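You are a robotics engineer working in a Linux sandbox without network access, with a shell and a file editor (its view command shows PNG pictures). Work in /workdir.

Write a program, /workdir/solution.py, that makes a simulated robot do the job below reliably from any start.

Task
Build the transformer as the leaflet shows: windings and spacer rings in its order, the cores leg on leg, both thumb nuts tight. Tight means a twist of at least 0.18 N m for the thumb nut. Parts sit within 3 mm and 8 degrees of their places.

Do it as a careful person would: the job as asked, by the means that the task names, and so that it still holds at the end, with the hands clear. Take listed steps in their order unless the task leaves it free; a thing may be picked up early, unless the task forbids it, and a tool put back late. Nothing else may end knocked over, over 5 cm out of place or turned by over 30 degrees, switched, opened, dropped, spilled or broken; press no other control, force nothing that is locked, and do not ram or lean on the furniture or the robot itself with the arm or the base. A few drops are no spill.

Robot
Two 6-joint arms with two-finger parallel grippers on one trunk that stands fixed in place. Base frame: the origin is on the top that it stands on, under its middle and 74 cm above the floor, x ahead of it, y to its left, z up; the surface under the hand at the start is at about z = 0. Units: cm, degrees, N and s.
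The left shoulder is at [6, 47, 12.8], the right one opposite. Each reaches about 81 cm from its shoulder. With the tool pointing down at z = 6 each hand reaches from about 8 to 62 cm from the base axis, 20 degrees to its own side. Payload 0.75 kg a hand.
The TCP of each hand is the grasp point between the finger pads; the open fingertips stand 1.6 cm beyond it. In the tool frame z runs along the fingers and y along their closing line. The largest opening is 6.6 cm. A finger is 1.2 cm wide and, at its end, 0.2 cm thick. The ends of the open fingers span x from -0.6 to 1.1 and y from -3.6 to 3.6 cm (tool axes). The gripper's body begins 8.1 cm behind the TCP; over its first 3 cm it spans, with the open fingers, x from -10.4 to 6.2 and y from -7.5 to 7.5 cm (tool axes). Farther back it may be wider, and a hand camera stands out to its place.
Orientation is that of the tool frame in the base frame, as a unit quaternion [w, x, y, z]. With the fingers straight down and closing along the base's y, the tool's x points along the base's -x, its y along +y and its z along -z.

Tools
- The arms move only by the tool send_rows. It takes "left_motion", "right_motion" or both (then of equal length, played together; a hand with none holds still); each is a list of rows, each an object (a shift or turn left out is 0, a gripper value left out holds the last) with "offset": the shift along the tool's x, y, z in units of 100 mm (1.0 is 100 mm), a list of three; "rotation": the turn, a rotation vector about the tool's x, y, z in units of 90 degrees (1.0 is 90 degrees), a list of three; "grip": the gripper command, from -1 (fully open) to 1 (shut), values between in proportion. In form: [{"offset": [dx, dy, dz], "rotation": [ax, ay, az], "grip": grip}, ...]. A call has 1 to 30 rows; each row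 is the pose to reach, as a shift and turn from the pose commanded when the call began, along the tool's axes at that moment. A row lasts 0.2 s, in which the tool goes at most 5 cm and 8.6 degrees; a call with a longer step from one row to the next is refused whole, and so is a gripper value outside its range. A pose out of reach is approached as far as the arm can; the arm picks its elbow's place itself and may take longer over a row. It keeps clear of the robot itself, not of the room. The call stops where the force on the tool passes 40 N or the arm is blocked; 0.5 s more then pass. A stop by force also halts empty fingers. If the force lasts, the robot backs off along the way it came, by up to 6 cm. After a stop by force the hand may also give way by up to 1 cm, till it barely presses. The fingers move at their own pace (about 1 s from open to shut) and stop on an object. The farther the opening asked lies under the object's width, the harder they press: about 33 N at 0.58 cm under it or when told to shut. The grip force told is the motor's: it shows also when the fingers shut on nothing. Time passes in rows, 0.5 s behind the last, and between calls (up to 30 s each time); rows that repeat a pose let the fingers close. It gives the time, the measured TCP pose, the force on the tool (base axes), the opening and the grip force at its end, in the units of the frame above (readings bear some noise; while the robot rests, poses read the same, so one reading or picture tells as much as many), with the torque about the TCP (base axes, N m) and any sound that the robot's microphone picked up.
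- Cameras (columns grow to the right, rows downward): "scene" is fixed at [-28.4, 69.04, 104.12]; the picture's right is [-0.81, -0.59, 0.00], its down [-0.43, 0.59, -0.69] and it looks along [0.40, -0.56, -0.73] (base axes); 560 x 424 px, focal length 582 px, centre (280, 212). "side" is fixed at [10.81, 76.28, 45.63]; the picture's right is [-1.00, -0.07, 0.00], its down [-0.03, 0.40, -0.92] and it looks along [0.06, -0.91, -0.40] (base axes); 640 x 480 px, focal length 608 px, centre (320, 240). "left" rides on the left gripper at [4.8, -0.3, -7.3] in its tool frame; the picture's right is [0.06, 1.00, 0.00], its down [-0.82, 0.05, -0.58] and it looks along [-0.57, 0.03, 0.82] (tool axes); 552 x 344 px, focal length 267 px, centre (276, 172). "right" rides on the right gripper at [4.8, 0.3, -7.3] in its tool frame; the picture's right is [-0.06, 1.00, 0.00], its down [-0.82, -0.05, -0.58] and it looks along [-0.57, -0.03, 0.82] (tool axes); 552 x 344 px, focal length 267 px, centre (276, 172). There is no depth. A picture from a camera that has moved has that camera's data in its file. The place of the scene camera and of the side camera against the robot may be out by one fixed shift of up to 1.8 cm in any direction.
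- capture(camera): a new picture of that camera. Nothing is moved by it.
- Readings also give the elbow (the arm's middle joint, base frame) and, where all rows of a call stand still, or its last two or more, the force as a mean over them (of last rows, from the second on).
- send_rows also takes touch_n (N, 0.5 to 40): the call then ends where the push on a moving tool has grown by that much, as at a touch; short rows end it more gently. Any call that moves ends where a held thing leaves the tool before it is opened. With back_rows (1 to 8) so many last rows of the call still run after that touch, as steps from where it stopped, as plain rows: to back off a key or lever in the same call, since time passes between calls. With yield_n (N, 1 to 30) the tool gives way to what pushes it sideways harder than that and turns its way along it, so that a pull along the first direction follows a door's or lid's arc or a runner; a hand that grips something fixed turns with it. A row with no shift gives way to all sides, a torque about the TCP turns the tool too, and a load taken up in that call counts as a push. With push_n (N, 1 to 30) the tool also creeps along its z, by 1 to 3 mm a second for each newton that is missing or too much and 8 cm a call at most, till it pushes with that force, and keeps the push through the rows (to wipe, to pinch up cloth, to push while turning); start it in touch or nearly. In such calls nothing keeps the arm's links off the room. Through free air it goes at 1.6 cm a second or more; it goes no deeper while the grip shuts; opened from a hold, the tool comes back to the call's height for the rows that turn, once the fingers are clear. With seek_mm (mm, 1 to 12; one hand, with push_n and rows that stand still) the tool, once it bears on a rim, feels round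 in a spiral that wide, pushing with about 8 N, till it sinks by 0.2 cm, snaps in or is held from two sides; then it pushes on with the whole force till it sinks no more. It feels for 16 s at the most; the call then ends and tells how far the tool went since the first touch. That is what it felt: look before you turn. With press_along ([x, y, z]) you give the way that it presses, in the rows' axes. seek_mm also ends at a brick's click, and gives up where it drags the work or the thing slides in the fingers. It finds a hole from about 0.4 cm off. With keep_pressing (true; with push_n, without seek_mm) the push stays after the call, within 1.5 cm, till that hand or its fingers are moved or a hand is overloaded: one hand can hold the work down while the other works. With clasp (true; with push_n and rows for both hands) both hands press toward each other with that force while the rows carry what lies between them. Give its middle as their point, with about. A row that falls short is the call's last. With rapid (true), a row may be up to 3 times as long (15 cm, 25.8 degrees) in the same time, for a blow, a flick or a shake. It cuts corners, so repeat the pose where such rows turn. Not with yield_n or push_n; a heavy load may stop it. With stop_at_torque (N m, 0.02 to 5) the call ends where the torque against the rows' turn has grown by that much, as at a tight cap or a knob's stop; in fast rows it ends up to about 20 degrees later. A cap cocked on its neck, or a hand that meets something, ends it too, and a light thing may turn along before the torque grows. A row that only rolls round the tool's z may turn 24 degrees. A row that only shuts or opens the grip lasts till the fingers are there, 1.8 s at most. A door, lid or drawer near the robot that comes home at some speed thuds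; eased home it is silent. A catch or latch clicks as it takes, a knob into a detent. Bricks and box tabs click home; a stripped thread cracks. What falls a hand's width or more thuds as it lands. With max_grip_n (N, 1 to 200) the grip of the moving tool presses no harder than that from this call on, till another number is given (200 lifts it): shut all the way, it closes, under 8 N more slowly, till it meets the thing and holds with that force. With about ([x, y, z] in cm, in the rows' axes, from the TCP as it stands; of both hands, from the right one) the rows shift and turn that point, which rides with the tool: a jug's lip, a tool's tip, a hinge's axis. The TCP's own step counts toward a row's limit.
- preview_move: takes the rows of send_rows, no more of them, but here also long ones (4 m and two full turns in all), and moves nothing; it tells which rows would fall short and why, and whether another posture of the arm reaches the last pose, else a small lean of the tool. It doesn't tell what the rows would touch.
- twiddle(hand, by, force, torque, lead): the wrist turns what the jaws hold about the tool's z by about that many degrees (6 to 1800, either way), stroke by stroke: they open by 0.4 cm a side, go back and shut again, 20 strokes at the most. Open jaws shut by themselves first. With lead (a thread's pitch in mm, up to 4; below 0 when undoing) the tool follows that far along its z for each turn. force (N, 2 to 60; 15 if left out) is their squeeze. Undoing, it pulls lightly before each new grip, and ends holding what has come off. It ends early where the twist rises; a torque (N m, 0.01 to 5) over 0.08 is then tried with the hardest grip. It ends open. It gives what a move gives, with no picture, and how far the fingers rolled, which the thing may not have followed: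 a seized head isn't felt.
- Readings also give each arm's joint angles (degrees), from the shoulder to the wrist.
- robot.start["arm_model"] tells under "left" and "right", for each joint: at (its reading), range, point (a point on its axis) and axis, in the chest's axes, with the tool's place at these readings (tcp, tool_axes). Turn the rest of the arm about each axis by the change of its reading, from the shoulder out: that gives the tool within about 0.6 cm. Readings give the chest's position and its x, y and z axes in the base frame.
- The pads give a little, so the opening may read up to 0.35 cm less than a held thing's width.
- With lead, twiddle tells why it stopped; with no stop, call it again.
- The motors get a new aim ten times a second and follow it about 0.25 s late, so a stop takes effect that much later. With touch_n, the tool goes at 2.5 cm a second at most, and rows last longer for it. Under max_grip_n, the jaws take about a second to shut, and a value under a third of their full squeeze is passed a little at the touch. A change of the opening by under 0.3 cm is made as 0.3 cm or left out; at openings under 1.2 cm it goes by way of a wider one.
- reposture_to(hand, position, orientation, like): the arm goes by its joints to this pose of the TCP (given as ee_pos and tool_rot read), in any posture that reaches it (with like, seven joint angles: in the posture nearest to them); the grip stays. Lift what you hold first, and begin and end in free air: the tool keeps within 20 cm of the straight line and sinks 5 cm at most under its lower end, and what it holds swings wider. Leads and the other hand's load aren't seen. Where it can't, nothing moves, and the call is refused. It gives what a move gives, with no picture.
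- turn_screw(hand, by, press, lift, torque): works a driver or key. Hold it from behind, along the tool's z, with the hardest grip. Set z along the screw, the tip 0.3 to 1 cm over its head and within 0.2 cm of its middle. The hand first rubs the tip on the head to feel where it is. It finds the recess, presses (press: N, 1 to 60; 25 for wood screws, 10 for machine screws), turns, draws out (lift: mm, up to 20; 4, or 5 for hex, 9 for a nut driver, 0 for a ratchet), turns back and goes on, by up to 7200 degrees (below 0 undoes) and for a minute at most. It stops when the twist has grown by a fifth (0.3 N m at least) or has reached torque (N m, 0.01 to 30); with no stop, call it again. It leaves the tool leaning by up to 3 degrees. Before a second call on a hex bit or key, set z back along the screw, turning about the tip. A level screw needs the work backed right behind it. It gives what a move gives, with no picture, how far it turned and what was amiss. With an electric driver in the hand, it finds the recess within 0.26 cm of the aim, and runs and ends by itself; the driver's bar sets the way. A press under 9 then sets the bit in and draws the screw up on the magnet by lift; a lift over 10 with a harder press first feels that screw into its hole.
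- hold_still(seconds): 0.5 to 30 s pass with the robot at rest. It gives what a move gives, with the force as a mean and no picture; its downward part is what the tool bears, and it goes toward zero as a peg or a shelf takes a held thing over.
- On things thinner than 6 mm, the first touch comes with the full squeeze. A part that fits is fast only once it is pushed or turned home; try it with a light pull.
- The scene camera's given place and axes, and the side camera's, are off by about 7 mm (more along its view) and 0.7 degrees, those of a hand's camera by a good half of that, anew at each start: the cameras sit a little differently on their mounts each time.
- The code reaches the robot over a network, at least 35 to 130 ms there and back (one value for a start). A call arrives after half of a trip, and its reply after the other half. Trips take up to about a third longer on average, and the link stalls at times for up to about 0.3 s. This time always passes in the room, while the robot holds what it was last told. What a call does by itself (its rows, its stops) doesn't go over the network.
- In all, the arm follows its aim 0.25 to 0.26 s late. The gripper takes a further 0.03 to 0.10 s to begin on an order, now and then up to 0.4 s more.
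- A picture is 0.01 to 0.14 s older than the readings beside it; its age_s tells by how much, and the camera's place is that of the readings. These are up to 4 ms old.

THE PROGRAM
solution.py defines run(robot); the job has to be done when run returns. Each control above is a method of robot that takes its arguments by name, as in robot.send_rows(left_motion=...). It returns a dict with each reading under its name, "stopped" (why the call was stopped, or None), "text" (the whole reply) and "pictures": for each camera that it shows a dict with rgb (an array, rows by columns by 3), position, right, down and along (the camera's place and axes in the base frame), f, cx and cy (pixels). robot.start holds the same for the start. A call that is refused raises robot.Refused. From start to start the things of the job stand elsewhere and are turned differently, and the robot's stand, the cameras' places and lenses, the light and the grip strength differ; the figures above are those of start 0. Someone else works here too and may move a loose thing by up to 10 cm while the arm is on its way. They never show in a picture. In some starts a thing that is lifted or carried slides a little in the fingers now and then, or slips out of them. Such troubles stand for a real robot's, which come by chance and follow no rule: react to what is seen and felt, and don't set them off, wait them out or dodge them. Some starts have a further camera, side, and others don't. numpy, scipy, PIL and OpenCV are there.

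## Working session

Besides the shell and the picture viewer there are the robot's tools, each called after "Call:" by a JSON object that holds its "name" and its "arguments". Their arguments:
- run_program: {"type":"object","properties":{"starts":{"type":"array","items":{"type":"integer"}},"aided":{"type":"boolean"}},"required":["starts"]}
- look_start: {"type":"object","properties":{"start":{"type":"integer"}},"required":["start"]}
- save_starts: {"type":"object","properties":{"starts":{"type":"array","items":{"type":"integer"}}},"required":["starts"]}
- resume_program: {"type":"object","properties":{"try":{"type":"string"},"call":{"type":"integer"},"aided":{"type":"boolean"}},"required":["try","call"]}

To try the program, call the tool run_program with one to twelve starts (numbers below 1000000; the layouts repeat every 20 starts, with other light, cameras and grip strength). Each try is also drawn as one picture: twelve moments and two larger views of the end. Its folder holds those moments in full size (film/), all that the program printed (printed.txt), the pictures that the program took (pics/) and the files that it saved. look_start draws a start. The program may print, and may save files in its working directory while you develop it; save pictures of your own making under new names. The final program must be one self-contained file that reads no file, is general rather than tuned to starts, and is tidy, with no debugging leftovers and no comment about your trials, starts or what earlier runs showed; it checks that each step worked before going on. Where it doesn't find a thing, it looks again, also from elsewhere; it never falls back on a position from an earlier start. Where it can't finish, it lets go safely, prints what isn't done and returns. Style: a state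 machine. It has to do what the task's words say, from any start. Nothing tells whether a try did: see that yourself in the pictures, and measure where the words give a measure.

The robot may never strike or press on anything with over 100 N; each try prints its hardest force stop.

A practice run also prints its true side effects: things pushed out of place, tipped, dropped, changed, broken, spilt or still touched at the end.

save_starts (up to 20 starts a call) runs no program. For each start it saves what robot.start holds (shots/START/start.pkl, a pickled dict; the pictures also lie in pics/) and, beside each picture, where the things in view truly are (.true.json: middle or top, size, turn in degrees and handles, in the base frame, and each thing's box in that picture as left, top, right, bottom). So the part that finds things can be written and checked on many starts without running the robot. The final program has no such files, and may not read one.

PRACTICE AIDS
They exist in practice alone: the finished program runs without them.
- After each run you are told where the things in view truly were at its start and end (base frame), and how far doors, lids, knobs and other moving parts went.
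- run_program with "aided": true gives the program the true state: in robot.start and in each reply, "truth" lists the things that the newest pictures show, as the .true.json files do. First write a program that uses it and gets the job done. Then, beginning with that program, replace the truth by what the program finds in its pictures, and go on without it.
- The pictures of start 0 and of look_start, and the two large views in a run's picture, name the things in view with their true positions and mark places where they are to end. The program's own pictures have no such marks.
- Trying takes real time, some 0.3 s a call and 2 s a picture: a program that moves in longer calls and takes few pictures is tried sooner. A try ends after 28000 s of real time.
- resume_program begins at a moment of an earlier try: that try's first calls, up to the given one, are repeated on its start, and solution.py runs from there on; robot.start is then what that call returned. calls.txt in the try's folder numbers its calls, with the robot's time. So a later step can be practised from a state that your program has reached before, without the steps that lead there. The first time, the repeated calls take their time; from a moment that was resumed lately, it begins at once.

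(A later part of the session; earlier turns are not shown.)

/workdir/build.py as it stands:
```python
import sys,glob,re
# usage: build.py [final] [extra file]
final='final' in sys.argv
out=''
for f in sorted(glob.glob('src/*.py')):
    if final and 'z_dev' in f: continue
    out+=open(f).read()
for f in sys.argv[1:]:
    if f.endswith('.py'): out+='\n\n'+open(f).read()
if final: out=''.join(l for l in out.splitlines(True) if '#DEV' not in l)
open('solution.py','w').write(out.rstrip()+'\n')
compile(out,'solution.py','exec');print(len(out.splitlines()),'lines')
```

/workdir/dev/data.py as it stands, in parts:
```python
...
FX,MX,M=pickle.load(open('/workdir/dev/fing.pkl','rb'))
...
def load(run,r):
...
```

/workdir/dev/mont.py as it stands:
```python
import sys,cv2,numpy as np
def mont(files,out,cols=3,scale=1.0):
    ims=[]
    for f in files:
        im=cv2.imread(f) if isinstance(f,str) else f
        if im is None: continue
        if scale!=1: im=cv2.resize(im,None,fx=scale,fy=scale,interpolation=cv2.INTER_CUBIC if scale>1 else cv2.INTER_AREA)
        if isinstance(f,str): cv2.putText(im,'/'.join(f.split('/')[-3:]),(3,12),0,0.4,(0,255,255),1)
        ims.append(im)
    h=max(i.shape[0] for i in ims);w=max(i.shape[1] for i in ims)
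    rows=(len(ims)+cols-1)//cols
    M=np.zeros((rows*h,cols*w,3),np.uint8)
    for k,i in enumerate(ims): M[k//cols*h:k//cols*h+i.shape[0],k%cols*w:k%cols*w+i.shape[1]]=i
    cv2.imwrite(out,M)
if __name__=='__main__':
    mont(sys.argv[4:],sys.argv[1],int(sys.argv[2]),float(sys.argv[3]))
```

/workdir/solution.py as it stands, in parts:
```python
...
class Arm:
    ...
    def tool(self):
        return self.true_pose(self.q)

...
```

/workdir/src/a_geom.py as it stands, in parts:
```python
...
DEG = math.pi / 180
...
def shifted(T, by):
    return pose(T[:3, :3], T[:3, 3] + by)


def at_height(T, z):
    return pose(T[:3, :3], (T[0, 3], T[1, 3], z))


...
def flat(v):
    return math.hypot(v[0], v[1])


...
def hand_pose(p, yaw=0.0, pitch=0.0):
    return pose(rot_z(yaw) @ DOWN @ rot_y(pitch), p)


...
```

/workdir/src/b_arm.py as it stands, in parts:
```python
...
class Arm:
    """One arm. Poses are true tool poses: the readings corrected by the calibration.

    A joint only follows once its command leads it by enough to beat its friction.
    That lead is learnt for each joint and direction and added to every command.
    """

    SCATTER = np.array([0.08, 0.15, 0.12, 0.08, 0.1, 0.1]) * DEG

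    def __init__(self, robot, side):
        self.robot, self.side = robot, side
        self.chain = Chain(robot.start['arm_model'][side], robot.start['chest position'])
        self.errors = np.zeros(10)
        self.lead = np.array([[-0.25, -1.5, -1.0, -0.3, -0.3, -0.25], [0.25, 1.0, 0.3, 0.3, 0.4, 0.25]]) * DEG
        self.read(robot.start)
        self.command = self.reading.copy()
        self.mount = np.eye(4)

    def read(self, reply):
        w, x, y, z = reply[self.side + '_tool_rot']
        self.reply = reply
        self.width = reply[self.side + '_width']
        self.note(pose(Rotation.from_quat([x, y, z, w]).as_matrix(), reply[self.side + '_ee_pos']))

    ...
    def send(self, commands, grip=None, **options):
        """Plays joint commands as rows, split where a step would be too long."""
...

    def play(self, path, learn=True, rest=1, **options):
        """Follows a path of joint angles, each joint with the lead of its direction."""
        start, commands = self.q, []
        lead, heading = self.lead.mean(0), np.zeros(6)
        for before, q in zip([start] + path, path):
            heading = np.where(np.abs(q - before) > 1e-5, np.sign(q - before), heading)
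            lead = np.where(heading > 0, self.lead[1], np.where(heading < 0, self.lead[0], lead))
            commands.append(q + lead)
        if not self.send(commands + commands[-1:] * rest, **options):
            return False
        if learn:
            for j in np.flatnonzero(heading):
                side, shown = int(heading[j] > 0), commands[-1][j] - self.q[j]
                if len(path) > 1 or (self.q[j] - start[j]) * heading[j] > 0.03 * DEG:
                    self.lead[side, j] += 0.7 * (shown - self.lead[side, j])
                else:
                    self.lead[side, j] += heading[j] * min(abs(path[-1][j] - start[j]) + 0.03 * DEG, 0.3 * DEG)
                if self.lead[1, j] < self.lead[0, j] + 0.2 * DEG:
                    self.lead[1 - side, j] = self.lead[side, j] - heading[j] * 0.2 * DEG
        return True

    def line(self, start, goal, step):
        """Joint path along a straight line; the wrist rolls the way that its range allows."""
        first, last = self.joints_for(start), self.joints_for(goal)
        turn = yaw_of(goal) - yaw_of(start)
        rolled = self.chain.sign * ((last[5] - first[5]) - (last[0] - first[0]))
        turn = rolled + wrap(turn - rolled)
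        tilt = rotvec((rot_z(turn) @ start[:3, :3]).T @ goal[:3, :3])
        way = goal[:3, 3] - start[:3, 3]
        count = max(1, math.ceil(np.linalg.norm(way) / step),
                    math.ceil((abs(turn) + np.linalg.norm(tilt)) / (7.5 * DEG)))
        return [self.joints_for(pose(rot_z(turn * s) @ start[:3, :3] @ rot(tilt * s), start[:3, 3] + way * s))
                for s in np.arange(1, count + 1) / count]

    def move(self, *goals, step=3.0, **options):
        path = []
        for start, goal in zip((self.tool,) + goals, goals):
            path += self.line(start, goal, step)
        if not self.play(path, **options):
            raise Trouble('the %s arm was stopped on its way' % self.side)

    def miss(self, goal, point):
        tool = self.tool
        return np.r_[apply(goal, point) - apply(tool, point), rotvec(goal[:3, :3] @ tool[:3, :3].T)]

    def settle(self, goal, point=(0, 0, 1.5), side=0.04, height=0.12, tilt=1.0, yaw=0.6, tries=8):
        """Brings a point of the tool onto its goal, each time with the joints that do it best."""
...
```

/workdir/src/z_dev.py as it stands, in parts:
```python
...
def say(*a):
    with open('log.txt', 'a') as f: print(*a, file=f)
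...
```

View /workdir/dev/a.png

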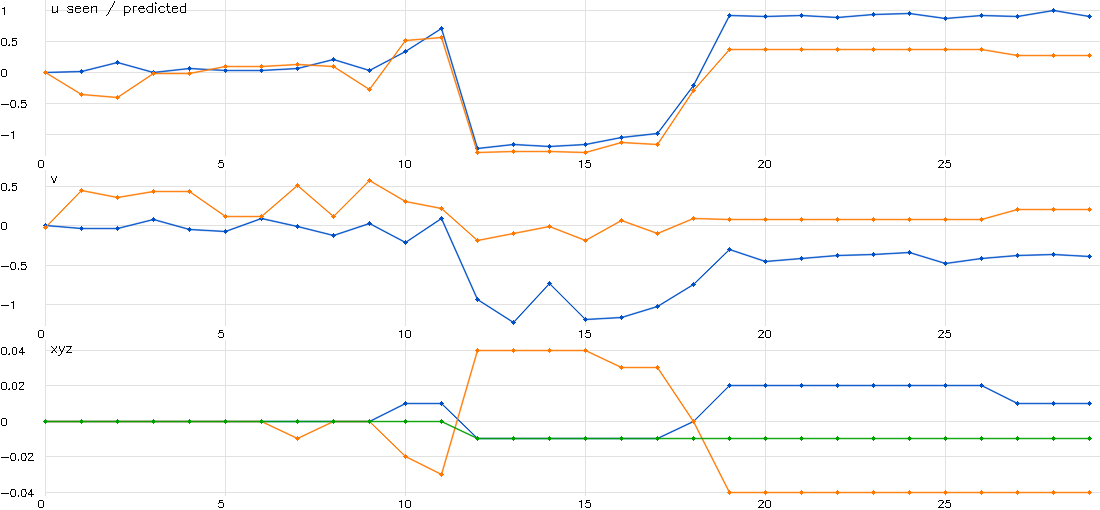

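```bash
cd /workdir
python - <<'E'
s=open('src/b_arm.py').read()
a=s.index("    def play(self");b=s.index("    def line(self")
s=s[:a]+'''    def play(self, path, learn=True, rest=1, **options):
        """Follows a path of joint angles, each joint with the lead of its direction."""
        start, commands, heading = self.q, [], np.zeros(6)
        for before, q in zip([start] + path, path):
            heading = np.where(np.abs(q - before) > 1e-5, np.sign(q - before), heading)
            commands.append(q + self.band[:, 0] + heading * self.band[:, 1])
        self.doubt += (self.DRIFT * np.abs(path[-1] - start).max())[:, :, None] ** 2 * np.eye(2)
        if not self.send(commands + commands[-1:] * rest, **options):
            return False
        for j in np.flatnonzero(heading) if learn else ():
            H = np.array([1, heading[j]])
            gain = self.doubt[j] @ H / (H @ self.doubt[j] @ H + self.SCATTER[j] ** 2)
            self.band[j] += gain * (commands[-1][j] - self.q[j] - H @ self.band[j])
            self.doubt[j] += (0.1 * self.SCATTER[j]) ** 2 * np.eye(2) - np.outer(gain, H @ self.doubt[j])
        self.band[:, 1] = np.clip(self.band[:, 1], 0.05 * DEG, 2.5 * DEG)
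        return True

'''+s[b:]
s=s.replace("""        self.lead = np.array([[-0.25, -1.5, -1.0, -0.3, -0.3, -0.25], [0.25, 1.0, 0.3, 0.3, 0.4, 0.25]]) * DEG
""","""        self.band = np.array([[0, 0.19], [-0.5, 1.1], [0, 0.4], [0, 0.17], [0, 0.2], [0, 0.17]]) * DEG
        self.doubt = (self.DRIFT * 30 * DEG)[:, :, None] ** 2 * np.eye(2)
""")
s=s.replace("""    SCATTER = np.array([0.08, 0.15, 0.12, 0.08, 0.1, 0.1]) * DEG
""","""    SCATTER = np.array([0.06, 0.15, 0.15, 0.1, 0.15, 0.12]) * DEG
    DRIFT = np.array([[3, 1], [20, 10], [15, 5], [8, 1], [8, 1], [4, 1]]) / 1000
""")
open('src/b_arm.py','w').write(s)
E
cat > /tmp/r1.py <<'E'
def run(robot):
    L=Arm(robot,'left');R=Arm(robot,'right')
    L.move(hand_pose([34,40,25]));R.move(hand_pose([34,-40,25]))
    rng=np.random.default_rng(0);F=[];N=[]
    for A,p in ((L,[30,15]),(L,[25,-4]),(R,[30,-20]),(R,[22,5])):
        A.move(hand_pose(p+[16]))
        for rep in range(2):
            G=hand_pose(p+[15],.5)
            for z in (14,13,12.5,12,11.5,10.5):
                G=shifted(at_height(G,z),np.r_[rng.normal(0,.05,2),0])
                A.move(G,step=.5);E=[A.miss(G,(0,0,1.5))]
                for i in range(8):
                    if A.settle(G,tries=0):break
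                    A.settle(G,tries=1);E.append(A.miss(G,(0,0,1.5)))
                say(A.side,p,z,'first',E[0][:3],'lat',np.array([flat(e) for e in E]),'z %.2f'%E[-1][2])
                if z<14:F.append(flat(E[0]));N.append(len(E)-1)
            say(A.band.T/DEG)
            A.move(hand_pose(p+[18]))
        A.move(hand_pose([34,40*A.chain.sign,25]))
    say('first median %.3f 90%% %.3f tries %.2f'%(np.median(F),np.percentile(F,90),np.mean(N)))
E
python build.py /tmp/r1.py
```

```text
353 lines
```

Call:
{"name": "run_program", "arguments": {"starts": [4,5]}}

```text
start 4: the program ran to its end; ended at 272 s after 240 calls; force stops 0; side effects: none; picture: runs/014_start4/film.png
truly, at the start (base frame, cm): 
truly, at the end (base frame, cm):

start 5: the program ran to its end; ended at 328 s after 281 calls; force stops 0; side effects: none; picture: runs/014_start5/film.png
truly, at the start (base frame, cm): 
truly, at the end (base frame, cm):
```

```bash
cd /workdir; cat $(ls -d runs/*start4|tail -1)/log.txt | tail -34;  grep -v first $(ls -d runs/*start5|tail -1)/log.txt;tail -1 $(ls -d runs/*start5|tail -1)/log.txt
```

```text
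 [ 0.13  1.02  0.3   0.07  0.08  0.18]]
right [30, -20] 14 first [ 0.05 -0.12 -0.12] lat [0.13 0.1  0.12 0.08 0.08 0.08 0.05 0.09 0.08] z -0.01
right [30, -20] 13 first [-0.01  0.02  0.01] lat [0.02] z 0.01
right [30, -20] 12.5 first [-0.06  0.03  0.05] lat [0.06 0.09 0.12 0.09 0.09 0.09 0.1  0.05 0.04] z 0.07
right [30, -20] 12 first [ 0.06 -0.07 -0.05] lat [0.09 0.02] z -0.03
right [30, -20] 11.5 first [ 0.05  0.01 -0.02] lat [0.05 0.09 0.05 0.05 0.05 0.05 0.05 0.05 0.05] z -0.01
right [30, -20] 10.5 first [ 0.1  -0.05  0.13] lat [0.11 0.03] z -0.02
[[ 0.11 -0.12  0.01 -0.02  0.    0.05]
 [ 0.16  0.91  0.36  0.15  0.29  0.14]]
right [30, -20] 14 first [-0.01 -0.05 -0.05] lat [0.05 0.03] z -0.04
right [30, -20] 13 first [-0.14  0.05 -0.06] lat [0.15 0.07 0.06 0.04 0.04 0.04 0.04 0.04 0.04] z -0.07
right [30, -20] 12.5 first [-0.07 -0.01  0.01] lat [0.07 0.05 0.07 0.07 0.07 0.07 0.07 0.15 0.03] z 0.01
right [30, -20] 12 first [ 0.05 -0.03 -0.03] lat [0.06 0.04] z -0.00
right [30, -20] 11.5 first [-0.03 -0.05  0.03] lat [0.06 0.1  0.01] z 0.04
right [30, -20] 10.5 first [-0.01  0.01 -0.1 ] lat [0.01] z -0.10
[[ 0.14 -0.11  0.04 -0.03  0.01  0.13]
 [ 0.16  0.99  0.34  0.16  0.24  0.2 ]]
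right [22, 5] 14 first [ 0.21 -0.09  0.96] lat [0.23 0.1  0.13 0.14 0.07 0.07 0.05 0.03 0.03] z -0.17
right [22, 5] 13 first [-0.05  0.07 -0.29] lat [0.09 0.15 0.07 0.03 0.07 0.15 0.04] z -0.10
right [22, 5] 12.5 first [-0.03 -0.03 -0.15] lat [0.04 0.02] z -0.08
right [22, 5] 12 first [-0.02  0.15  0.33] lat [0.16 0.05 0.12 0.04 0.17 0.15 0.11 0.05 0.04] z 0.18
right [22, 5] 11.5 first [-0.06  0.02 -0.1 ] lat [0.06 0.13 0.04] z -0.07
right [22, 5] 10.5 first [-0.14  0.01 -0.23] lat [0.15 0.03 0.05 0.02] z 0.08
[[-0.08 -0.8   0.15  0.44 -0.11  0.05]
 [ 0.19  1.26  0.19  0.22  0.11  0.21]]
right [22, 5] 14 first [ 0.16 -0.15 -0.2 ] lat [0.22 0.13 0.08 0.03] z -0.02
right [22, 5] 13 first [-0.02  0.15  0.1 ] lat [0.15 0.05 0.07 0.07 0.07 0.06 0.05 0.07 0.05] z 0.05
right [22, 5] 12.5 first [-0.1   0.03 -0.36] lat [0.1  0.09 0.03 0.03 0.06 0.05 0.05 0.05 0.05] z 0.08
right [22, 5] 12 first [-0.02 -0.01  0.18] lat [0.02 0.05 0.04 0.04 0.04 0.05 0.05 0.05 0.05] z -0.09
right [22, 5] 11.5 first [-0.1   0.1   0.25] lat [0.14 0.04 0.04 0.04 0.04] z -0.01
right [22, 5] 10.5 first [-0.08  0.12  0.35] lat [0.14 0.01] z 0.03
[[-0.07 -0.75  0.11  0.53 -0.17 -0.01]
 [ 0.16  1.29  0.44  0.21  0.22  0.17]]
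first median 0.063 90% 0.148 tries 3.17
[[-0.25 -0.72 -0.3   0.81 -0.11 -0.4 ]
 [ 0.16  0.96  0.58  0.14  0.2   0.18]]
[[-0.21 -0.64 -0.23  0.66 -0.13 -0.42]
 [ 0.13  0.92  0.47  0.09  0.18  0.16]]
[[-0.25 -1.38 -0.38  0.73 -0.12 -0.12]
 [ 0.17  1.32  0.59  0.14  0.19  0.14]]
[[-0.23 -1.3  -0.1   0.84 -0.09 -0.18]
 [ 0.16  1.24  0.15  0.08  0.14  0.16]]
[[-0.2  -0.4  -0.09  0.47 -0.16 -0.29]
 [ 0.19  0.9   0.53  0.1   0.16  0.16]]
[[-0.16 -0.43 -0.02  0.52 -0.17 -0.26]
 [ 0.16  0.93  0.52  0.11  0.21  0.15]]
[[-0.23 -1.41  0.01  0.78 -0.26 -0.05]
 [ 0.15  1.29  0.5   0.1   0.15  0.16]]
[[-0.21 -1.46  0.26  0.73 -0.38 -0.04]
 [ 0.18  1.37  0.5   0.08  0.19  0.26]]
first median 0.066 90% 0.110 tries 4.53
```

```bash
cd /workdir; cat dev/trk.py dev/shapes.py dev/data.py dev/fing.py
```

```text
import math, numpy as np, cv2
from mot import rotv,logR,Rz,Rx,Ry,D,qR
def pose(R=np.eye(3),p=(0,0,0)):
    T=np.eye(4);T[:3,:3]=R;T[:3,3]=p;return T
def inv(T): return pose(T[:3,:3].T,-T[:3,:3].T@T[:3,3])
def app(T,P): return P@T[:3,:3].T+T[:3,3]
def twist(x): return pose(rotv(x[3:6]),x[:3])
def untwist(T): return np.r_[T[:3,3],logR(T[:3,:3])]
class Shape:
    def __init__(s,step=.25):
        s.prisms=[];s.tubes=[];s.P=[];s.U=[];s.step=step;s.cnt=None;s.k=0;s.mat=1;s.pm=[];s.tm=[]
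    def count(s,length,least=2):
        if s.cnt is None: s.made=getattr(s,'made',[])+[max(least,round(length/s.step))];return s.made[-1]
        s.k+=1;return s.cnt[s.k-1]
    def line(s,a,b):
        a=np.array(a,float);b=np.array(b,float);L=np.linalg.norm(b-a);n=s.count(L)
        s.P.append(a+np.outer((np.arange(n)+.5)/n,b-a));s.U.append(np.tile((b-a)/L,(n,1)))
    def circle(s,x,y,z,r):
        n=s.count(2*np.pi*r,12);a=np.arange(n)*2*np.pi/n
        s.P.append(np.c_[x+r*np.cos(a),y+r*np.sin(a),np.full(n,z)]);s.U.append(np.c_[-np.sin(a),np.cos(a),np.zeros(n)])
    def cage(s,A,B):
        for i in range(len(A)):
            s.line(A[i-1],A[i]);s.line(B[i-1],B[i]);s.line(A[i],B[i])
    def prism(s,poly,z0,z1,edges=True):
        poly=np.array(poly,float);e=np.roll(poly,-1,0)-poly;n=np.c_[e[:,1],-e[:,0]];n/=np.linalg.norm(n,axis=1)[:,None]
        s.prisms.append(np.r_[np.c_[n,np.zeros(len(n)),(n*poly).sum(1)],[[0,0,1,z1],[0,0,-1,-z0]]])
        s.pm.append(s.mat)
        if edges: s.cage([(*p,z0) for p in poly],[(*p,z1) for p in poly])
    def box(s,x0,x1,y0,y1,z0,z1,edges=True): s.prism([(x0,y0),(x1,y0),(x1,y1),(x0,y1)],z0,z1,edges)
    def tube(s,x,y,ri,ro,z0,z1,ends=(0,1)):
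        s.tubes.append((x,y,ri,ro,z0,z1,s.count(z1-z0,1)));s.tm.append(s.mat)
        for k in ends:
            for r in (ri,ro):
                if r: s.circle(x,y,(z0,z1)[k],r)
    def samples(s,eye):
        P=list(s.P);U=list(s.U)
        for x,y,ri,ro,z0,z1,n in s.tubes:
            d=eye[:2]-(x,y);a=math.atan2(d[1],d[0]);b=math.acos(min(1,ro/np.hypot(*d)))
            for c in (a-b,a+b):
                P.append(np.c_[np.full(n,x+ro*math.cos(c)),np.full(n,y+ro*math.sin(c)),z0+(np.arange(n)+.5)/n*(z1-z0)]);U.append(np.tile([0,0,1.],(n,1)))
        return np.vstack(P),np.vstack(U)
    def depth(s,eye,d):
        best=np.full(len(d),np.inf);mat=np.zeros(len(d),int)
        with np.errstate(divide='ignore',invalid='ignore'):
            for H,mt in zip(s.prisms,s.pm):
                den=H[:,:3]@d.T+1e-12;t=(H[:,3]-H[:,:3]@eye)[:,None]/den
                a=np.where(den<0,t,0).max(0);b=np.where(den>0,t,np.inf).min(0)
                k=(a<b)&(a<best);best[k]=a[k];mat[k]=mt
            for (x,y,ri,ro,z0,z1,_),mt in zip(s.tubes,s.tm):
                o=eye[:2]-(x,y);A=d[:,0]**2+d[:,1]**2+1e-12;m=-(d[:,:2]@o)/A;h2=m*m-(o@o)/A
                u=(z0-eye[2])/d[:,2];v=(z1-eye[2])/d[:,2];w=np.sqrt(h2+ro*ro/A)
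                a=np.maximum(np.maximum(np.minimum(u,v),m-w),0);b=np.minimum(np.maximum(u,v),m+w)
                if ri:
                    w=np.sqrt(h2+ri*ri/A);a=np.where((a>m-w)&(a<m+w),m+w,a)
                k=(a<b)&(a<best);best[k]=a[k];mat[k]=mt
        return best,mat
class View:
    def __init__(s,P):
        s.rgb=P['rgb'];s.f=P['f'];s.c=np.array([P['cx'],P['cy']])-.5
        u,_,v=np.linalg.svd(np.c_[P['right'],P['down'],P['along']]);s.T=pose(u@v,P['position'])
        s.im=cv2.GaussianBlur(s.rgb.astype(np.float32),(0,0),.6);s.h,s.w=s.rgb.shape[:2];s.mask=np.zeros((s.h,s.w),np.uint8)
    def proj(s,X): return X[:,:2]/X[:,2:]*s.f+s.c
    def rays(s,uv): return np.c_[(uv-s.c)/s.f,np.ones(len(uv))]
    def free(s,uv):
        i=np.rint(uv).astype(int);ok=(i[:,0]>=1)&(i[:,0]<s.w-1)&(i[:,1]>=1)&(i[:,1]<s.h-1)
        ok[ok]=s.mask[i[ok,1],i[ok,0]]==0
        return ok
def visible(v,sh,T,others=(),gap=2.5):
    Ti=inv(T);eye=Ti[:3,3];P,U=sh.samples(eye);X=app(T,P);idx=np.flatnonzero(X[:,2]>1)
    uv=v.proj(X[idx]);t=v.proj(X[idx]+U[idx]@T[:3,:3].T*.01)-uv;L=np.linalg.norm(t,axis=1)+1e-9;n=np.c_[t[:,1],-t[:,0]]/L[:,None]
    fore=L*X[idx,2]/v.f*100
    k=v.free(uv+gap*n)&v.free(uv-gap*n)&(fore>.25);idx,uv,n,fore=idx[k],uv[k],n[k],fore[k];z=X[idx,2]
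    off=np.array([0,-gap,-.15,.15,gap]);rays=v.rays((uv[None]+off[:,None,None]*n[None]).reshape(-1,2))
    dep,hit=[a.reshape(5,-1) for a in sh.depth(eye,rays@Ti[:3,:3].T)]
    k=(dep[0]>z-.03)&(hit[1]==hit[2])&(hit[3]==hit[4])&(hit[2]+hit[3]>0)
    for o,To in others:
        Oi=inv(To);k&=(o.depth(Oi[:3,3],rays@Oi[:3,:3].T)[0].reshape(5,-1)[[0,1,4]]>z-.25).all(0)
    n=np.where((dep[3]<dep[2])[:,None],-n,n);sil=hit[2]!=hit[3]
    idx,uv,n,sil,fore=idx[k],uv[k],n[k],sil[k],fore[k]
    if len(idx):
        dd=uv[None]-uv[:,None];along=np.abs(dd[...,0]*n[:,None,1]-dd[...,1]*n[:,None,0]);across=np.abs((dd*n[:,None]).sum(2))
        reach=(sh.step*v.f/X[idx,2]*.6)[None]
        near=np.where((along<reach)&(across>.7)&(np.abs(n@n.T)>.8),across,99).min(1)
    else: near=np.zeros(0)
    return idx,P[idx],uv,n,sil,near,fore
def profile(v,uv,n,rng):
    s=np.arange(-rng-1,rng+1.01,.5);t=np.c_[-n[:,1],n[:,0]]
    G=(uv[:,None,None]+s[None,None,:,None]*n[:,None,None]+np.array([-1.2,0,1.2])[None,:,None,None]*t[:,None,None]).astype(np.float32)
    pr=cv2.remap(v.im,G.reshape(-1,len(s),2),None,cv2.INTER_LINEAR,borderMode=cv2.BORDER_REPLICATE).reshape(len(uv),3,len(s),3).mean(1)
    g=np.linalg.norm(pr[:,2:]-pr[:,:-2],axis=2);lum=pr[:,1:-1].mean(2)
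    a,b,c=g[:,:-2],g[:,1:-1],g[:,2:];pk=(b>=a)&(b>c)
    pos=s[2:-2]+.25*(a-c)/np.minimum(a-2*b+c,-1e-6)
    return np.where(pk,pos,s[2:-2]),np.where(pk,b/np.sqrt(lum[:,1:-1]+20),0)
def jac(v,T,P,n):
    X=app(T,P);g=np.c_[n,-(n*X[:,:2]).sum(1)/X[:,2]]*(v.f/X[:,2:]);g=g@T[:3,:3]
    return np.c_[g,np.cross(P,g)]
def shift(v,sh,T,rng,others=()):
    idx,P,uv,n,sil,near,fore=visible(v,sh,T,others)
    if len(idx)<10: return T
    im=cv2.GaussianBlur(v.im,(0,0),1.2);gx=cv2.Sobel(im,cv2.CV_32F,1,0)/8;gy=cv2.Sobel(im,cv2.CV_32F,0,1)/8
    a,b,c=(gx*gx).sum(2),(gx*gy).sum(2),(gy*gy).sum(2);nrm=(a+c+.3*(im.mean(2)+20))/(v.mask==0).clip(1e-6)
    F=np.pad(np.dstack([(a-c)/nrm,2*b/nrm]),((rng,rng),(rng,rng),(0,0)));S=np.zeros((2*rng+1,2*rng+1))
    for (x,y),m,w in zip(np.rint(uv).astype(int),n,np.where(sil,1,.5)*fore):
        S+=F[y:y+2*rng+1,x:x+2*rng+1]@np.array([m[0]**2-m[1]**2,2*m[0]*m[1]])*w
    y,x=np.unravel_index(S.argmax(),S.shape);T=T.copy();T[:2,3]+=np.array([x-rng,y-rng])*app(T,P)[:,2].mean()/v.f
    return T
def fit(v,sh,T,T0,W,others=(),ranges=(7,4,2.5,2)):
    out=None
    for rng in ranges:
        idx,P,uv,n,sil,near,fore=visible(v,sh,T,others)
        if len(idx)<8: return T,None
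        pos,st=profile(v,uv,n,rng);base=np.where(sil,np.where(near<3,.7,1),np.where(near<3,.05,.4))*fore
        q=st**2/(st**2+.5**2)*(st>.2)
        for sg in (rng*.6,rng*.4,rng*.3,rng*.25):
            cur=((v.proj(app(T,P))-uv)*n).sum(1);r=pos-cur[:,None]
            sc=q*np.sqrt(st/(st.max(1,keepdims=True)+1e-9))/(1+(r/sg)**2)**2;k=sc.argmax(1);i=np.arange(len(k));r=r[i,k];w=sc[i,k]*base/.5**2
            Jm=jac(v,T,P,n);H=Jm.T@(Jm*w[:,None]);e=untwist(inv(T)@T0)
            T=T@twist(np.linalg.solve(H+W,Jm.T@(w*r)+W@e))
        good=(np.abs(r)<1)&(sc[i,k]>0)
        out=dict(idx=idx,uv=uv+n*pos[i,k][:,None],n=n,w=w,r=r,H=H,sup=(good*base).sum()/base.sum(),good=good,sil=sil,rms=np.sqrt((w*r*r).sum()/(w.sum()+1e-9)))
    return T,out
def draw(v,items,scale=3,crop=True,gamma=.7):
    im=cv2.resize(((v.rgb[:,:,::-1]/255.)**gamma*255).astype(np.uint8),None,fx=scale,fy=scale,interpolation=cv2.INTER_CUBIC);A=[]
    for sh,T,*o in items:
        idx,P,uv,n,sil,near,fore=visible(v,sh,T,o[0] if o else ())
        for p,s in zip(uv,sil): cv2.circle(im,tuple(np.rint(((p+.5)*scale-.5)*16).astype(int)),14,(0,255,0) if s else (255,0,255),-1,cv2.LINE_AA,4)
        A.append(uv)
    A=np.vstack(A)
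    if crop and len(A):
        a=np.maximum((A.min(0)-12)*scale,0).astype(int);b=((A.max(0)+12)*scale).astype(int);im=im[a[1]:b[1],a[0]:b[0]]
    return im
from trk import *
def mk(fn,g,cnt=None):
    s=Shape(.3 if fn in(base,rest) else .22);s.cnt=cnt;fn(s,**g);return s
def ring(s,ri,ro,h): s.tube(0,0,ri,ro,0,h)
def former(s,ri,ro,h,rf,tf): s.tube(0,0,ri,ro,tf,h);s.tube(0,0,ri,rf,0,tf)
def core(s,L,w,h,t,xi,r,hc):
    s.box(-L,L,-w,w,0,t,False);s.box(xi,L,-w,w,t,h,False);s.box(-L,-xi,-w,w,t,h,False);s.tube(0,0,0,r,t,hc)
    U=[(-L,0),(L,0),(L,h),(xi,h),(xi,t),(-xi,t),(-xi,h),(-L,h)]
    s.cage([(x,-w,z) for x,z in U],[(x,w,z) for x,z in U])
def base(s,L,w,t,xi,yi,xo,yo,hf,sx,rh,hh,rp,hp):
    s.box(-L,L,-w,w,t-.01,t,False);c=[(-L,-w,t),(L,-w,t),(L,w,t),(-L,w,t)];[s.line(c[i-1],c[i]) for i in range(4)]
    for a in (-1,1):
        s.mat=2;s.box(*sorted((a*xi,a*xo)),-yo,yo,t,hf,False);s.box(-xo,xo,*sorted((a*yi,a*yo)),t,hf,False)
        s.mat=3;s.prism([(a*sx+rh*math.cos(k*np.pi/3),rh*math.sin(k*np.pi/3)) for k in range(6)],t,hh);s.tube(a*sx,0,0,rp,hh,hp-.1,());s.tube(a*sx,0,0,rp-.09,hp-.1,hp,(1,))
    for x,y in ((xi,yi),(xo,yo)):
        c=[(-x,-y),(x,-y),(x,y),(-x,y)];s.cage([(*p,t) for p in c],[(*p,hf) for p in c])
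def bar(s,L,w,h,sx,ri,ro,z0,z1):
    s.box(-L,L,-w,w,0,h)
    for a in (-1,1): s.tube(a*sx,0,ri,ro,z0,z1)
def rest(s,L,t,h,a,b,rw,rl):
    s.box(-L,L,-L,L,0,t)
    for x in (-a,-b,a,b): s.box(x-rw,x+rw,-rl,rl,t,h)
G={'transformer base':(base,dict(L=7.17,w=4.165,t=.8,xi=3.075,yi=1.18,xo=3.425,yo=1.52,hf=1.3,sx=5.,rh=.577,hh=7.08,rp=.29,hp=8.78)),
'ferrite core':(core,dict(L=3.,w=1.097,h=3.08,t=.8,xi=2.275,r=1.078,hc=2.96)),
'coil former':(former,dict(ri=1.125,ro=1.36,h=4.4,rf=2.1,tf=.17)),
'taped winding':(ring,dict(ri=1.41,ro=2.1,h=1.02)),'copper winding':(ring,dict(ri=1.41,ro=2.1,h=1.3)),'red winding':(ring,dict(ri=1.41,ro=2.1,h=.7)),'spacer ring':(ring,dict(ri=1.42,ro=2.1,h=.35)),
'thumb nut':(ring,dict(ri=.33,ro=1.3,h=1.2)),
'clamp bar':(bar,dict(L=4.27,w=.98,h=.9,sx=5.,ri=.42,ro=.76,z0=.0,z1=.9)),
'ribbed parts rest':(rest,dict(L=6.2,t=.3,h=1.4,a=2.8,b=4.4,rw=.2,rl=5.8))}
def truthpose(t):
    R=Rz(t['yaw']*D)@(Rx(np.pi) if t['tilt']>90 else np.eye(3));return pose(R,np.array(t['centre'])-R[:,2]*t['size'][2]/2)
import pickle
from shapes import *
from mont import mont
np.set_printoptions(precision=3,suppress=True,linewidth=200)
FX,MX,M=pickle.load(open('/workdir/dev/fing.pkl','rb'))
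def fingermask(v,Tm,w):
    x=FX;T=inv(Tm)
    for g in (1,-1):
        P=np.array([[x[0],x[1],x[7]],[x[0],x[1]+x[8],x[7]],[x[3],x[4],-2],[x[2],x[1],x[7]],[x[5],x[6],-2]]);P[:,1]=g*(P[:,1]+w/2)
        A,A2,C,B,E=v.proj(app(T,P));C=A2+(C-A2)*45/(C[1]-A2[1]);E=B+(E-B)*300/(E[1]-B[1])
        cv2.fillPoly(v.mask,[np.rint([A,A2,C,(C[0]+g*600,C[1]),(E[0]+g*900,E[1]),E,B]).astype(np.int32)],1)
    v.mask=cv2.dilate(v.mask,np.ones((3,3),np.uint8))
def load(run,r):
    L=pickle.load(open(f'/workdir/runs/{run}_start{r}/log.pkl','rb'));T={}
    for t in L[0]['o']['truth']: T.setdefault(t['name']+('2' if t['tilt']>90 else ''),[]).append(t)
    out=[]
    for e in L:
        if e['kind']=='cap':
            s=e['side'];v=View(e['o']['pictures'][s]);v.tool=v.T@inv(M[s]);v.mount=M[s]@twist(MX[(r,s)]);v.T=v.tool@v.mount
            v.tag=e['tag'];v.side=s;v.r=r;v.o=e['last'];v.truth=T;v.cp=e['cp'];v.cR=e['cR'];fingermask(v,v.mount,e['last'][s+'_width']);out.append(v)
    return out
import pickle,sys,glob
from trk import *
from mont import mont
from scipy.optimize import least_squares
np.set_printoptions(precision=3,suppress=True,linewidth=200)
# views: (key, View, width, mount)
V=[]
for r in (2,9,10):
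    L=pickle.load(open(f'../runs/007_start{r}/log.pkl','rb'))
    for e in L:
        if e['kind']=='cap' and e['tag']=='fingers' and e['last'][e['side']+'_width']>1:
            s=e['side'];v=View(e['o']['pictures'][s]);V.append(((r,s),v,e['last'][s+'_width']))
for r in range(20):
    if r in (2,9,10): continue
    st=pickle.load(open(f'../shots/{r}/start.pkl','rb'))
    for s in('left','right'): V.append(((r,s),View(st['pictures'][s]),st[s+'_width']))
def orth(M): u,_,v=np.linalg.svd(M);return u@v
M={'left':pose(orth(np.array([[.06,.9982,.0009],[-.8167,.0498,-.5749],[-.5739,.0339,.8182]]).T),[4.78,-.335,-7.228]),'right':pose(orth(np.array([[-.06,.9982,0],[-.8172,-.0489,-.5743],[-.5732,-.0342,.8187]]).T),[4.769,.27,-7.303])}

def lines(x,w):
    A=np.array([x[0],x[1],x[7]]);A2=A+[0,x[8],0];B=np.array([x[2],x[1],x[7]]);C=np.r_[x[3:5],-2.];E=np.r_[x[5:7],-2.]
    f=lambda p,g:np.array([p[0],g*(p[1]+w/2),p[2]])
    return [(f(a,g),f(b,g),n,sg*g) for g in (1,-1) for a,b,n,sg in ((A2,C,20,1),(A,B,8,-1),(B,E,20,-1))]
def pts(x,w):
    P=[];U=[]
    for a,b,n,sg in lines(x,w):
        t=np.linspace(.06,1,n) if n>8 else np.linspace(.2,.8,n)
        P.append(a+np.outer(t,b-a));U.append(np.tile((b-a)*sg,(n,1)))
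    return np.vstack(P),np.vstack(U)
x=np.array([.75,0,-.35,1.5,1.8,-1.55,.36,1.6,.15])
keys=sorted({k for k,_,_ in V});mx={k:np.zeros(6) for k in keys}
def PR(v,T,P,U):
    X=app(T,P);uv=v.proj(X);t=v.proj(X+U@T[:3,:3].T*.01)-uv;t/=np.linalg.norm(t,axis=1)[:,None];return uv,np.c_[t[:,1],-t[:,0]]
x0=x.copy()
for k in keys:
    v,w=[(v,w) for kk,v,w in V if kk==k][0];P,U=pts(x,w);lum=np.log(cv2.GaussianBlur(v.im.mean(2),(0,0),1.5)+10)
    T=inv(M[k[1]]);uv,n=PR(v,T,P,U);X=app(T,P)
    g=np.stack(np.meshgrid(*[np.arange(-1,1.01,.1)]*3),-1).reshape(-1,3)
    uv=v.proj((X[None]+g[:,None]).reshape(-1,3)).reshape(len(g),-1,2)
    S=lambda u:cv2.remap(lum,u.astype(np.float32),None,cv2.INTER_LINEAR,borderMode=cv2.BORDER_REPLICATE)
    sc=np.clip(S(uv+2.5*n)-S(uv-2.5*n),-.6,.6).mean(1);mx[k][:3]=-g[sc.argmax()]
for rng in (5,3,2,2):
    obs=[]
    for k,v,w in V:
        T=inv(M[k[1]]@twist(mx[k]));uv,n=PR(v,T,*pts(x,w));pos,st=profile(v,uv,n,rng)
        j=st.argmax(1);i=np.arange(len(j));ok=v.free(uv)&(st[i,j]>.8)&(uv[:,1]<330)
        obs.append((uv+n*pos[i,j][:,None],n,ok))
    for it in range(5):
        N=9+6*len(keys);H=np.zeros((N,N));b=np.zeros(N);sg=np.r_[[.3,.1,.3,2,2,2,2,.3,.2],np.tile([.25]*3+[.3*D]*3,len(keys))]
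        z=np.r_[x-x0,np.concatenate([mx[k] for k in keys])];H+=np.diag(sg**-2.);b-=z/sg**2;RR=[]
        for (k,v,w),(m,n,ok) in zip(V,obs):
            i=keys.index(k);f=lambda y:((v.proj(app(inv(M[k[1]]@twist(y[9:])),pts(y[:9],w)[0]))-m)*n).sum(1)[ok]
            y=np.r_[x,mx[k]];r=f(y);Jm=np.array([(f(y+1e-5*e)-r)/1e-5 for e in np.eye(15)]).T;wt=1/(1+(r/(rng/5))**2)/.5**2
            ix=np.r_[0:9,9+6*i:15+6*i];H[np.ix_(ix,ix)]+=Jm.T@(Jm*wt[:,None]);b[ix]-=Jm.T@(wt*r);RR.append(r)
        d=np.linalg.solve(H,b);x=x+d[:9]
        for i,k in enumerate(keys): mx[k]=mx[k]+d[9+6*i:15+6*i]
    print(rng,x,np.median(np.abs(np.concatenate(RR))))
print(np.sqrt(np.diag(np.linalg.inv(H)))[:9],np.array([np.median(np.abs(r)) for r in RR]).max())
A=np.array([mx[k] for k in keys])*[1,1,1,1/D,1/D,1/D];print(A[::2].mean(0),A[1::2].mean(0),A.std(0),np.abs(A).max(0))
ims=[]
for k,v,w in [V[i] for i in (0,3,5,8,40,41)]:
    im=v.rgb[:,:,::-1].copy();uv=v.proj(app(inv(M[k[1]]@twist(mx[k])),pts(x,w)[0]))
    for p in uv: cv2.circle(im,tuple(np.rint(p).astype(int)),1,(0,255,0),-1)
    ims.append(im)
mont(ims,'a.png',3)
pickle.dump((x,mx,M),open('fing.pkl','wb'))
```

```bash
cd /workdir; export OMP_NUM_THREADS=1; sed -n '/def run/,$p' runs/007_start2/solution.py; cd dev; python - <<'E'
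from data import *
V=load('007',9);print([(v.tag,v.side,v.tool[:3,3].round(0)) for v in V])
S=[v for v in V if 'surv' in v.tag][:12]
mont([v.rgb[:,:,::-1].copy() for v in S],'a.png',3,.83)
E
```

```text
def run(robot):
    np.set_printoptions(precision=2,suppress=True,linewidth=200)
    LOG.append(dict(kind='start',o=robot.start))
    T={}
    for t in robot.start['truth']:
        T.setdefault(t['name']+('2' if t['tilt']>90 else ''),[]).append(t)
    L=Arm(robot,'left');R=Arm(robot,'right')
    L.go([25,40,25],DOWN);R.go([25,-40,25],DOWN)
    b=T['transformer base'][0];bc=np.array(b['centre']);u=Rz(b['yaw']*D)[:,0];studs=[bc+u*4.8,bc-u*4.8]
    def view(A,name,c,yaw,tilt,dist,zmin):
        Rt=Rz(yaw*D)@DOWN@Ry(-tilt*D)
        look=Rt@np.array([-.42,0,.907]);cam=np.array(c)-look*dist;p=cam-Rt@np.array([4.8,0,-7.3])
        if p[2]<zmin: p=p-look*(zmin-p[2])/-look[2]
        if not (A.k.ok(A.k.ik(p,Rt)) and A.k.ok(A.k.ik(np.r_[p[:2],max(14,p[2])],Rt))) or p[0]>42 or np.hypot(*p[:2])<17: return
        if p[2]<11 and min(np.linalg.norm((x-s)[:2]) for s in studs for x in (p,cam))<9: return
        if np.linalg.norm(p-A.cp)>2: A.go([A.cp[0],A.cp[1],max(A.cp[2],14)]);A.go([p[0],p[1],max(p[2],14)],Rt)
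        A.go(p,Rt,hold=2);A.cap(name)
    for A in (R,L):
        g=A.k.g
        for n in ['transformer base','ferrite core','ferrite core2','coil former','taped winding','copper winding','spacer ring','red winding','clamp bar','thumb nut']:
            if n not in T: continue
            t=T[n][-1];c=np.array(t['centre'])
            az=math.degrees(math.atan2(c[1]-47*g,c[0]-6))
            if n=='transformer base':
                for yaw,tilt,d in [(az,0,22),(az,25,20),(az+60,0,22),(az-60,0,22),(az+30,20,18),(az-30,20,18),(az+120,0,20),(az-120,0,20),(az,-15,20),(az,0,30)]:
                    view(A,n,c-[0,0,1],yaw,tilt,d,13)
            elif c[1]*g>0:
                for yaw,tilt,d in [(az,0,11),(az+60,0,11),(az-60,0,11),(az,30,13),(az+25,25,13),(az,-20,12)]:
                    view(A,n,c,yaw,tilt,d,t['foot_top_z'][1]+3.5)
        A.go([A.cp[0],A.cp[1],16]);A.go([25,-35 if g<0 else 22,16],DOWN)
        for gr in (-1,-.5,0,.5,1,-1):
            A.go(A.cp,grip=gr,hold=6);A.cap('fingers')
        A.go([25,40*g,25],DOWN)
    save()
[('transformer base', 'right', array([26., -1., 16.])), ('transformer base', 'right', array([24., -5., 13.])), ('transformer base', 'right', array([30., -0., 17.])), ('transformer base', 'right', array([23.,  3., 16.])), ('transformer base', 'right', array([29., -4., 13.])), ('transformer base', 'right', array([22., -1., 13.])), ('transformer base', 'right', array([24., -4., 24.])), ('spacer ring', 'right', array([ 23., -20.,   6.])), ('spacer ring', 'right', array([ 23., -20.,   6.])), ('spacer ring', 'right', array([ 22., -20.,   6.])), ('spacer ring', 'right', array([ 21., -22.,   6.])), ('spacer ring', 'right', array([ 22., -22.,   5.])), ('spacer ring', 'right', array([ 23., -19.,   6.])), ('red winding', 'right', array([ 29., -12.,   6.])),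 ('red winding', 'right', array([ 29., -13.,   6.])), ('red winding', 'right', array([ 29., -12.,   6.])), ('red winding', 'right', array([ 28., -15.,   6.])), ('red winding', 'right', array([ 29., -15.,   6.])), ('red winding', 'right', array([ 30., -11.,   6.])), ('clamp bar', 'right', array([ 10., -20.,   5.])), ('clamp bar', 'right', array([ 11., -20.,   5.])), ('clamp bar', 'right', array([ 10., -20.,   5.])), ('clamp bar', 'right', array([ 10., -22.,   8.])), ('clamp bar', 'right', array([ 11., -22.,   5.])), ('clamp bar', 'right', array([ 10., -18.,   5.])), ('fingers', 'right', array([ 25., -35.,  16.])), ('fingers', 'right', array([ 25., -35.,  16.])), ('fingers', 'right', array([ 25., -35.,  16.])), ('fingers', 'right', array([ 25., -35.,  16.])), ('fingers', 'right', array([ 25., -35.,  16.])), ('fingers', 'right', array([ 25., -35.,  16.])), ('transformer base', 'left', array([26.,  8., 16.])), ('transformer base', 'left', array([24., 12., 13.])), ('transformer base', 'left', array([24.,  4., 16.])), ('transformer base', 'left', array([30.,  7., 16.])), ('transformer base', 'left', array([21.,  8., 12.])), ('transformer base', 'left', array([28., 11., 12.])), ('transformer base', 'left', array([26.,  1., 14.])), ('transformer base', 'left', array([31.,  3., 14.])), ('transformer base', 'left', array([28.,  4., 15.])), ('transformer base', 'left', array([24., 10., 22.])), ('ferrite core', 'left', array([18., 18.,  7.])), ('ferrite core', 'left', array([17., 18.,  7.])), ('ferrite core', 'left', array([18., 18.,  7.])), ('ferrite core', 'left', array([16., 22.,  7.])), ('ferrite core', 'left', array([15., 20.,  7.])), ('ferrite core', 'left', array([18., 17.,  7.])), ('ferrite core2', 'left', array([30., 35.,  7.])), ('ferrite core2', 'left', array([31., 34.,  7.])),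 ('ferrite core2', 'left', array([31., 36.,  7.])), ('ferrite core2', 'left', array([27., 37.,  7.])), ('ferrite core2', 'left', array([27., 35.,  7.])), ('ferrite core2', 'left', array([32., 34.,  7.])), ('coil former', 'left', array([19., 29.,  8.])), ('coil former', 'left', array([18., 28.,  8.])), ('coil former', 'left', array([20., 29.,  9.])), ('coil former', 'left', array([16., 33.,  8.])), ('coil former', 'left', array([16., 30.,  8.])), ('coil former', 'left', array([20., 27.,  8.])), ('taped winding', 'left', array([27., 25.,  5.])), ('taped winding', 'left', array([27., 25.,  5.])), ('taped winding', 'left', array([27., 25.,  5.])), ('taped winding', 'left', array([25., 27.,  5.])), ('taped winding', 'left', array([25., 26.,  5.])), ('taped winding', 'left', array([28., 24.,  5.])), ('fingers', 'left', array([25., 22., 15.])), ('fingers', 'left', array([25., 22., 15.])), ('fingers', 'left', array([25., 22., 15.])), ('fingers', 'left', array([25., 22., 15.])), ('fingers', 'left', array([25., 22., 15.])), ('fingers', 'left', array([25., 22., 15.]))]Traceback (most recent call last):
  File "<stdin>", line 4, in <module>
  File "/workdir/dev/mont.py", line 10, in mont
    h=max(i.shape[0] for i in ims);w=max(i.shape[1] for i in ims)
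ValueError: max() iterable argument is empty
```

View /workdir/dev/a.png

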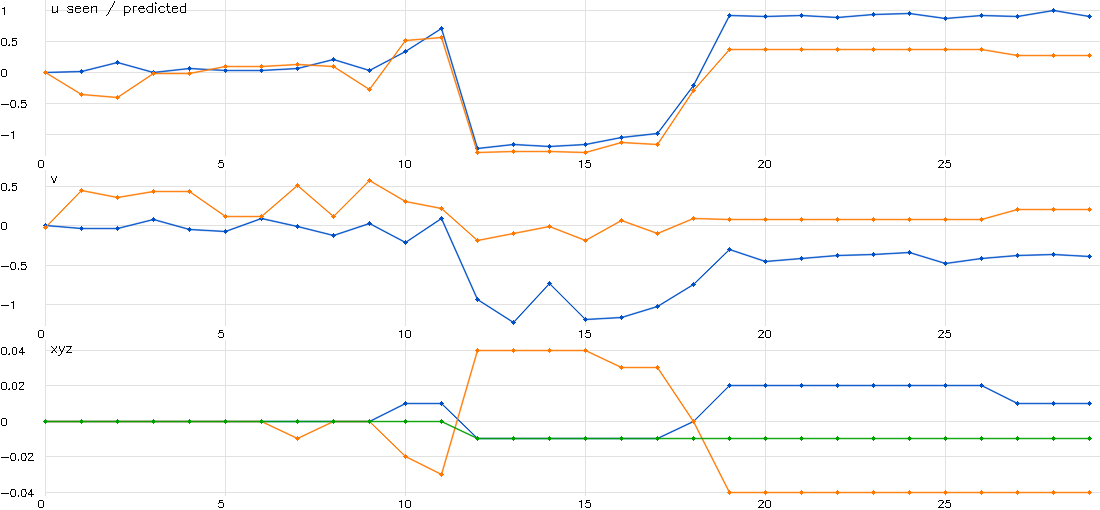

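```bash
cd /workdir/dev; export OMP_NUM_THREADS=1; python - <<'E'
from data import *
V=load('007',9)
S=[v for v in V if 'fing' in v.tag][6:12]
print([v.o['left_width'] for v in S], FX)
mont([((v.rgb[:,:,::-1]/255)**.7*255).astype('u1') for v in S],'a.png',3,.83)
E
```

```text
[6.6, 4.99, 3.29, 1.71, 0.0, 6.54] [ 0.847 -0.015 -0.134  1.576  1.781 -1.459  0.356  1.648  0.198]
```

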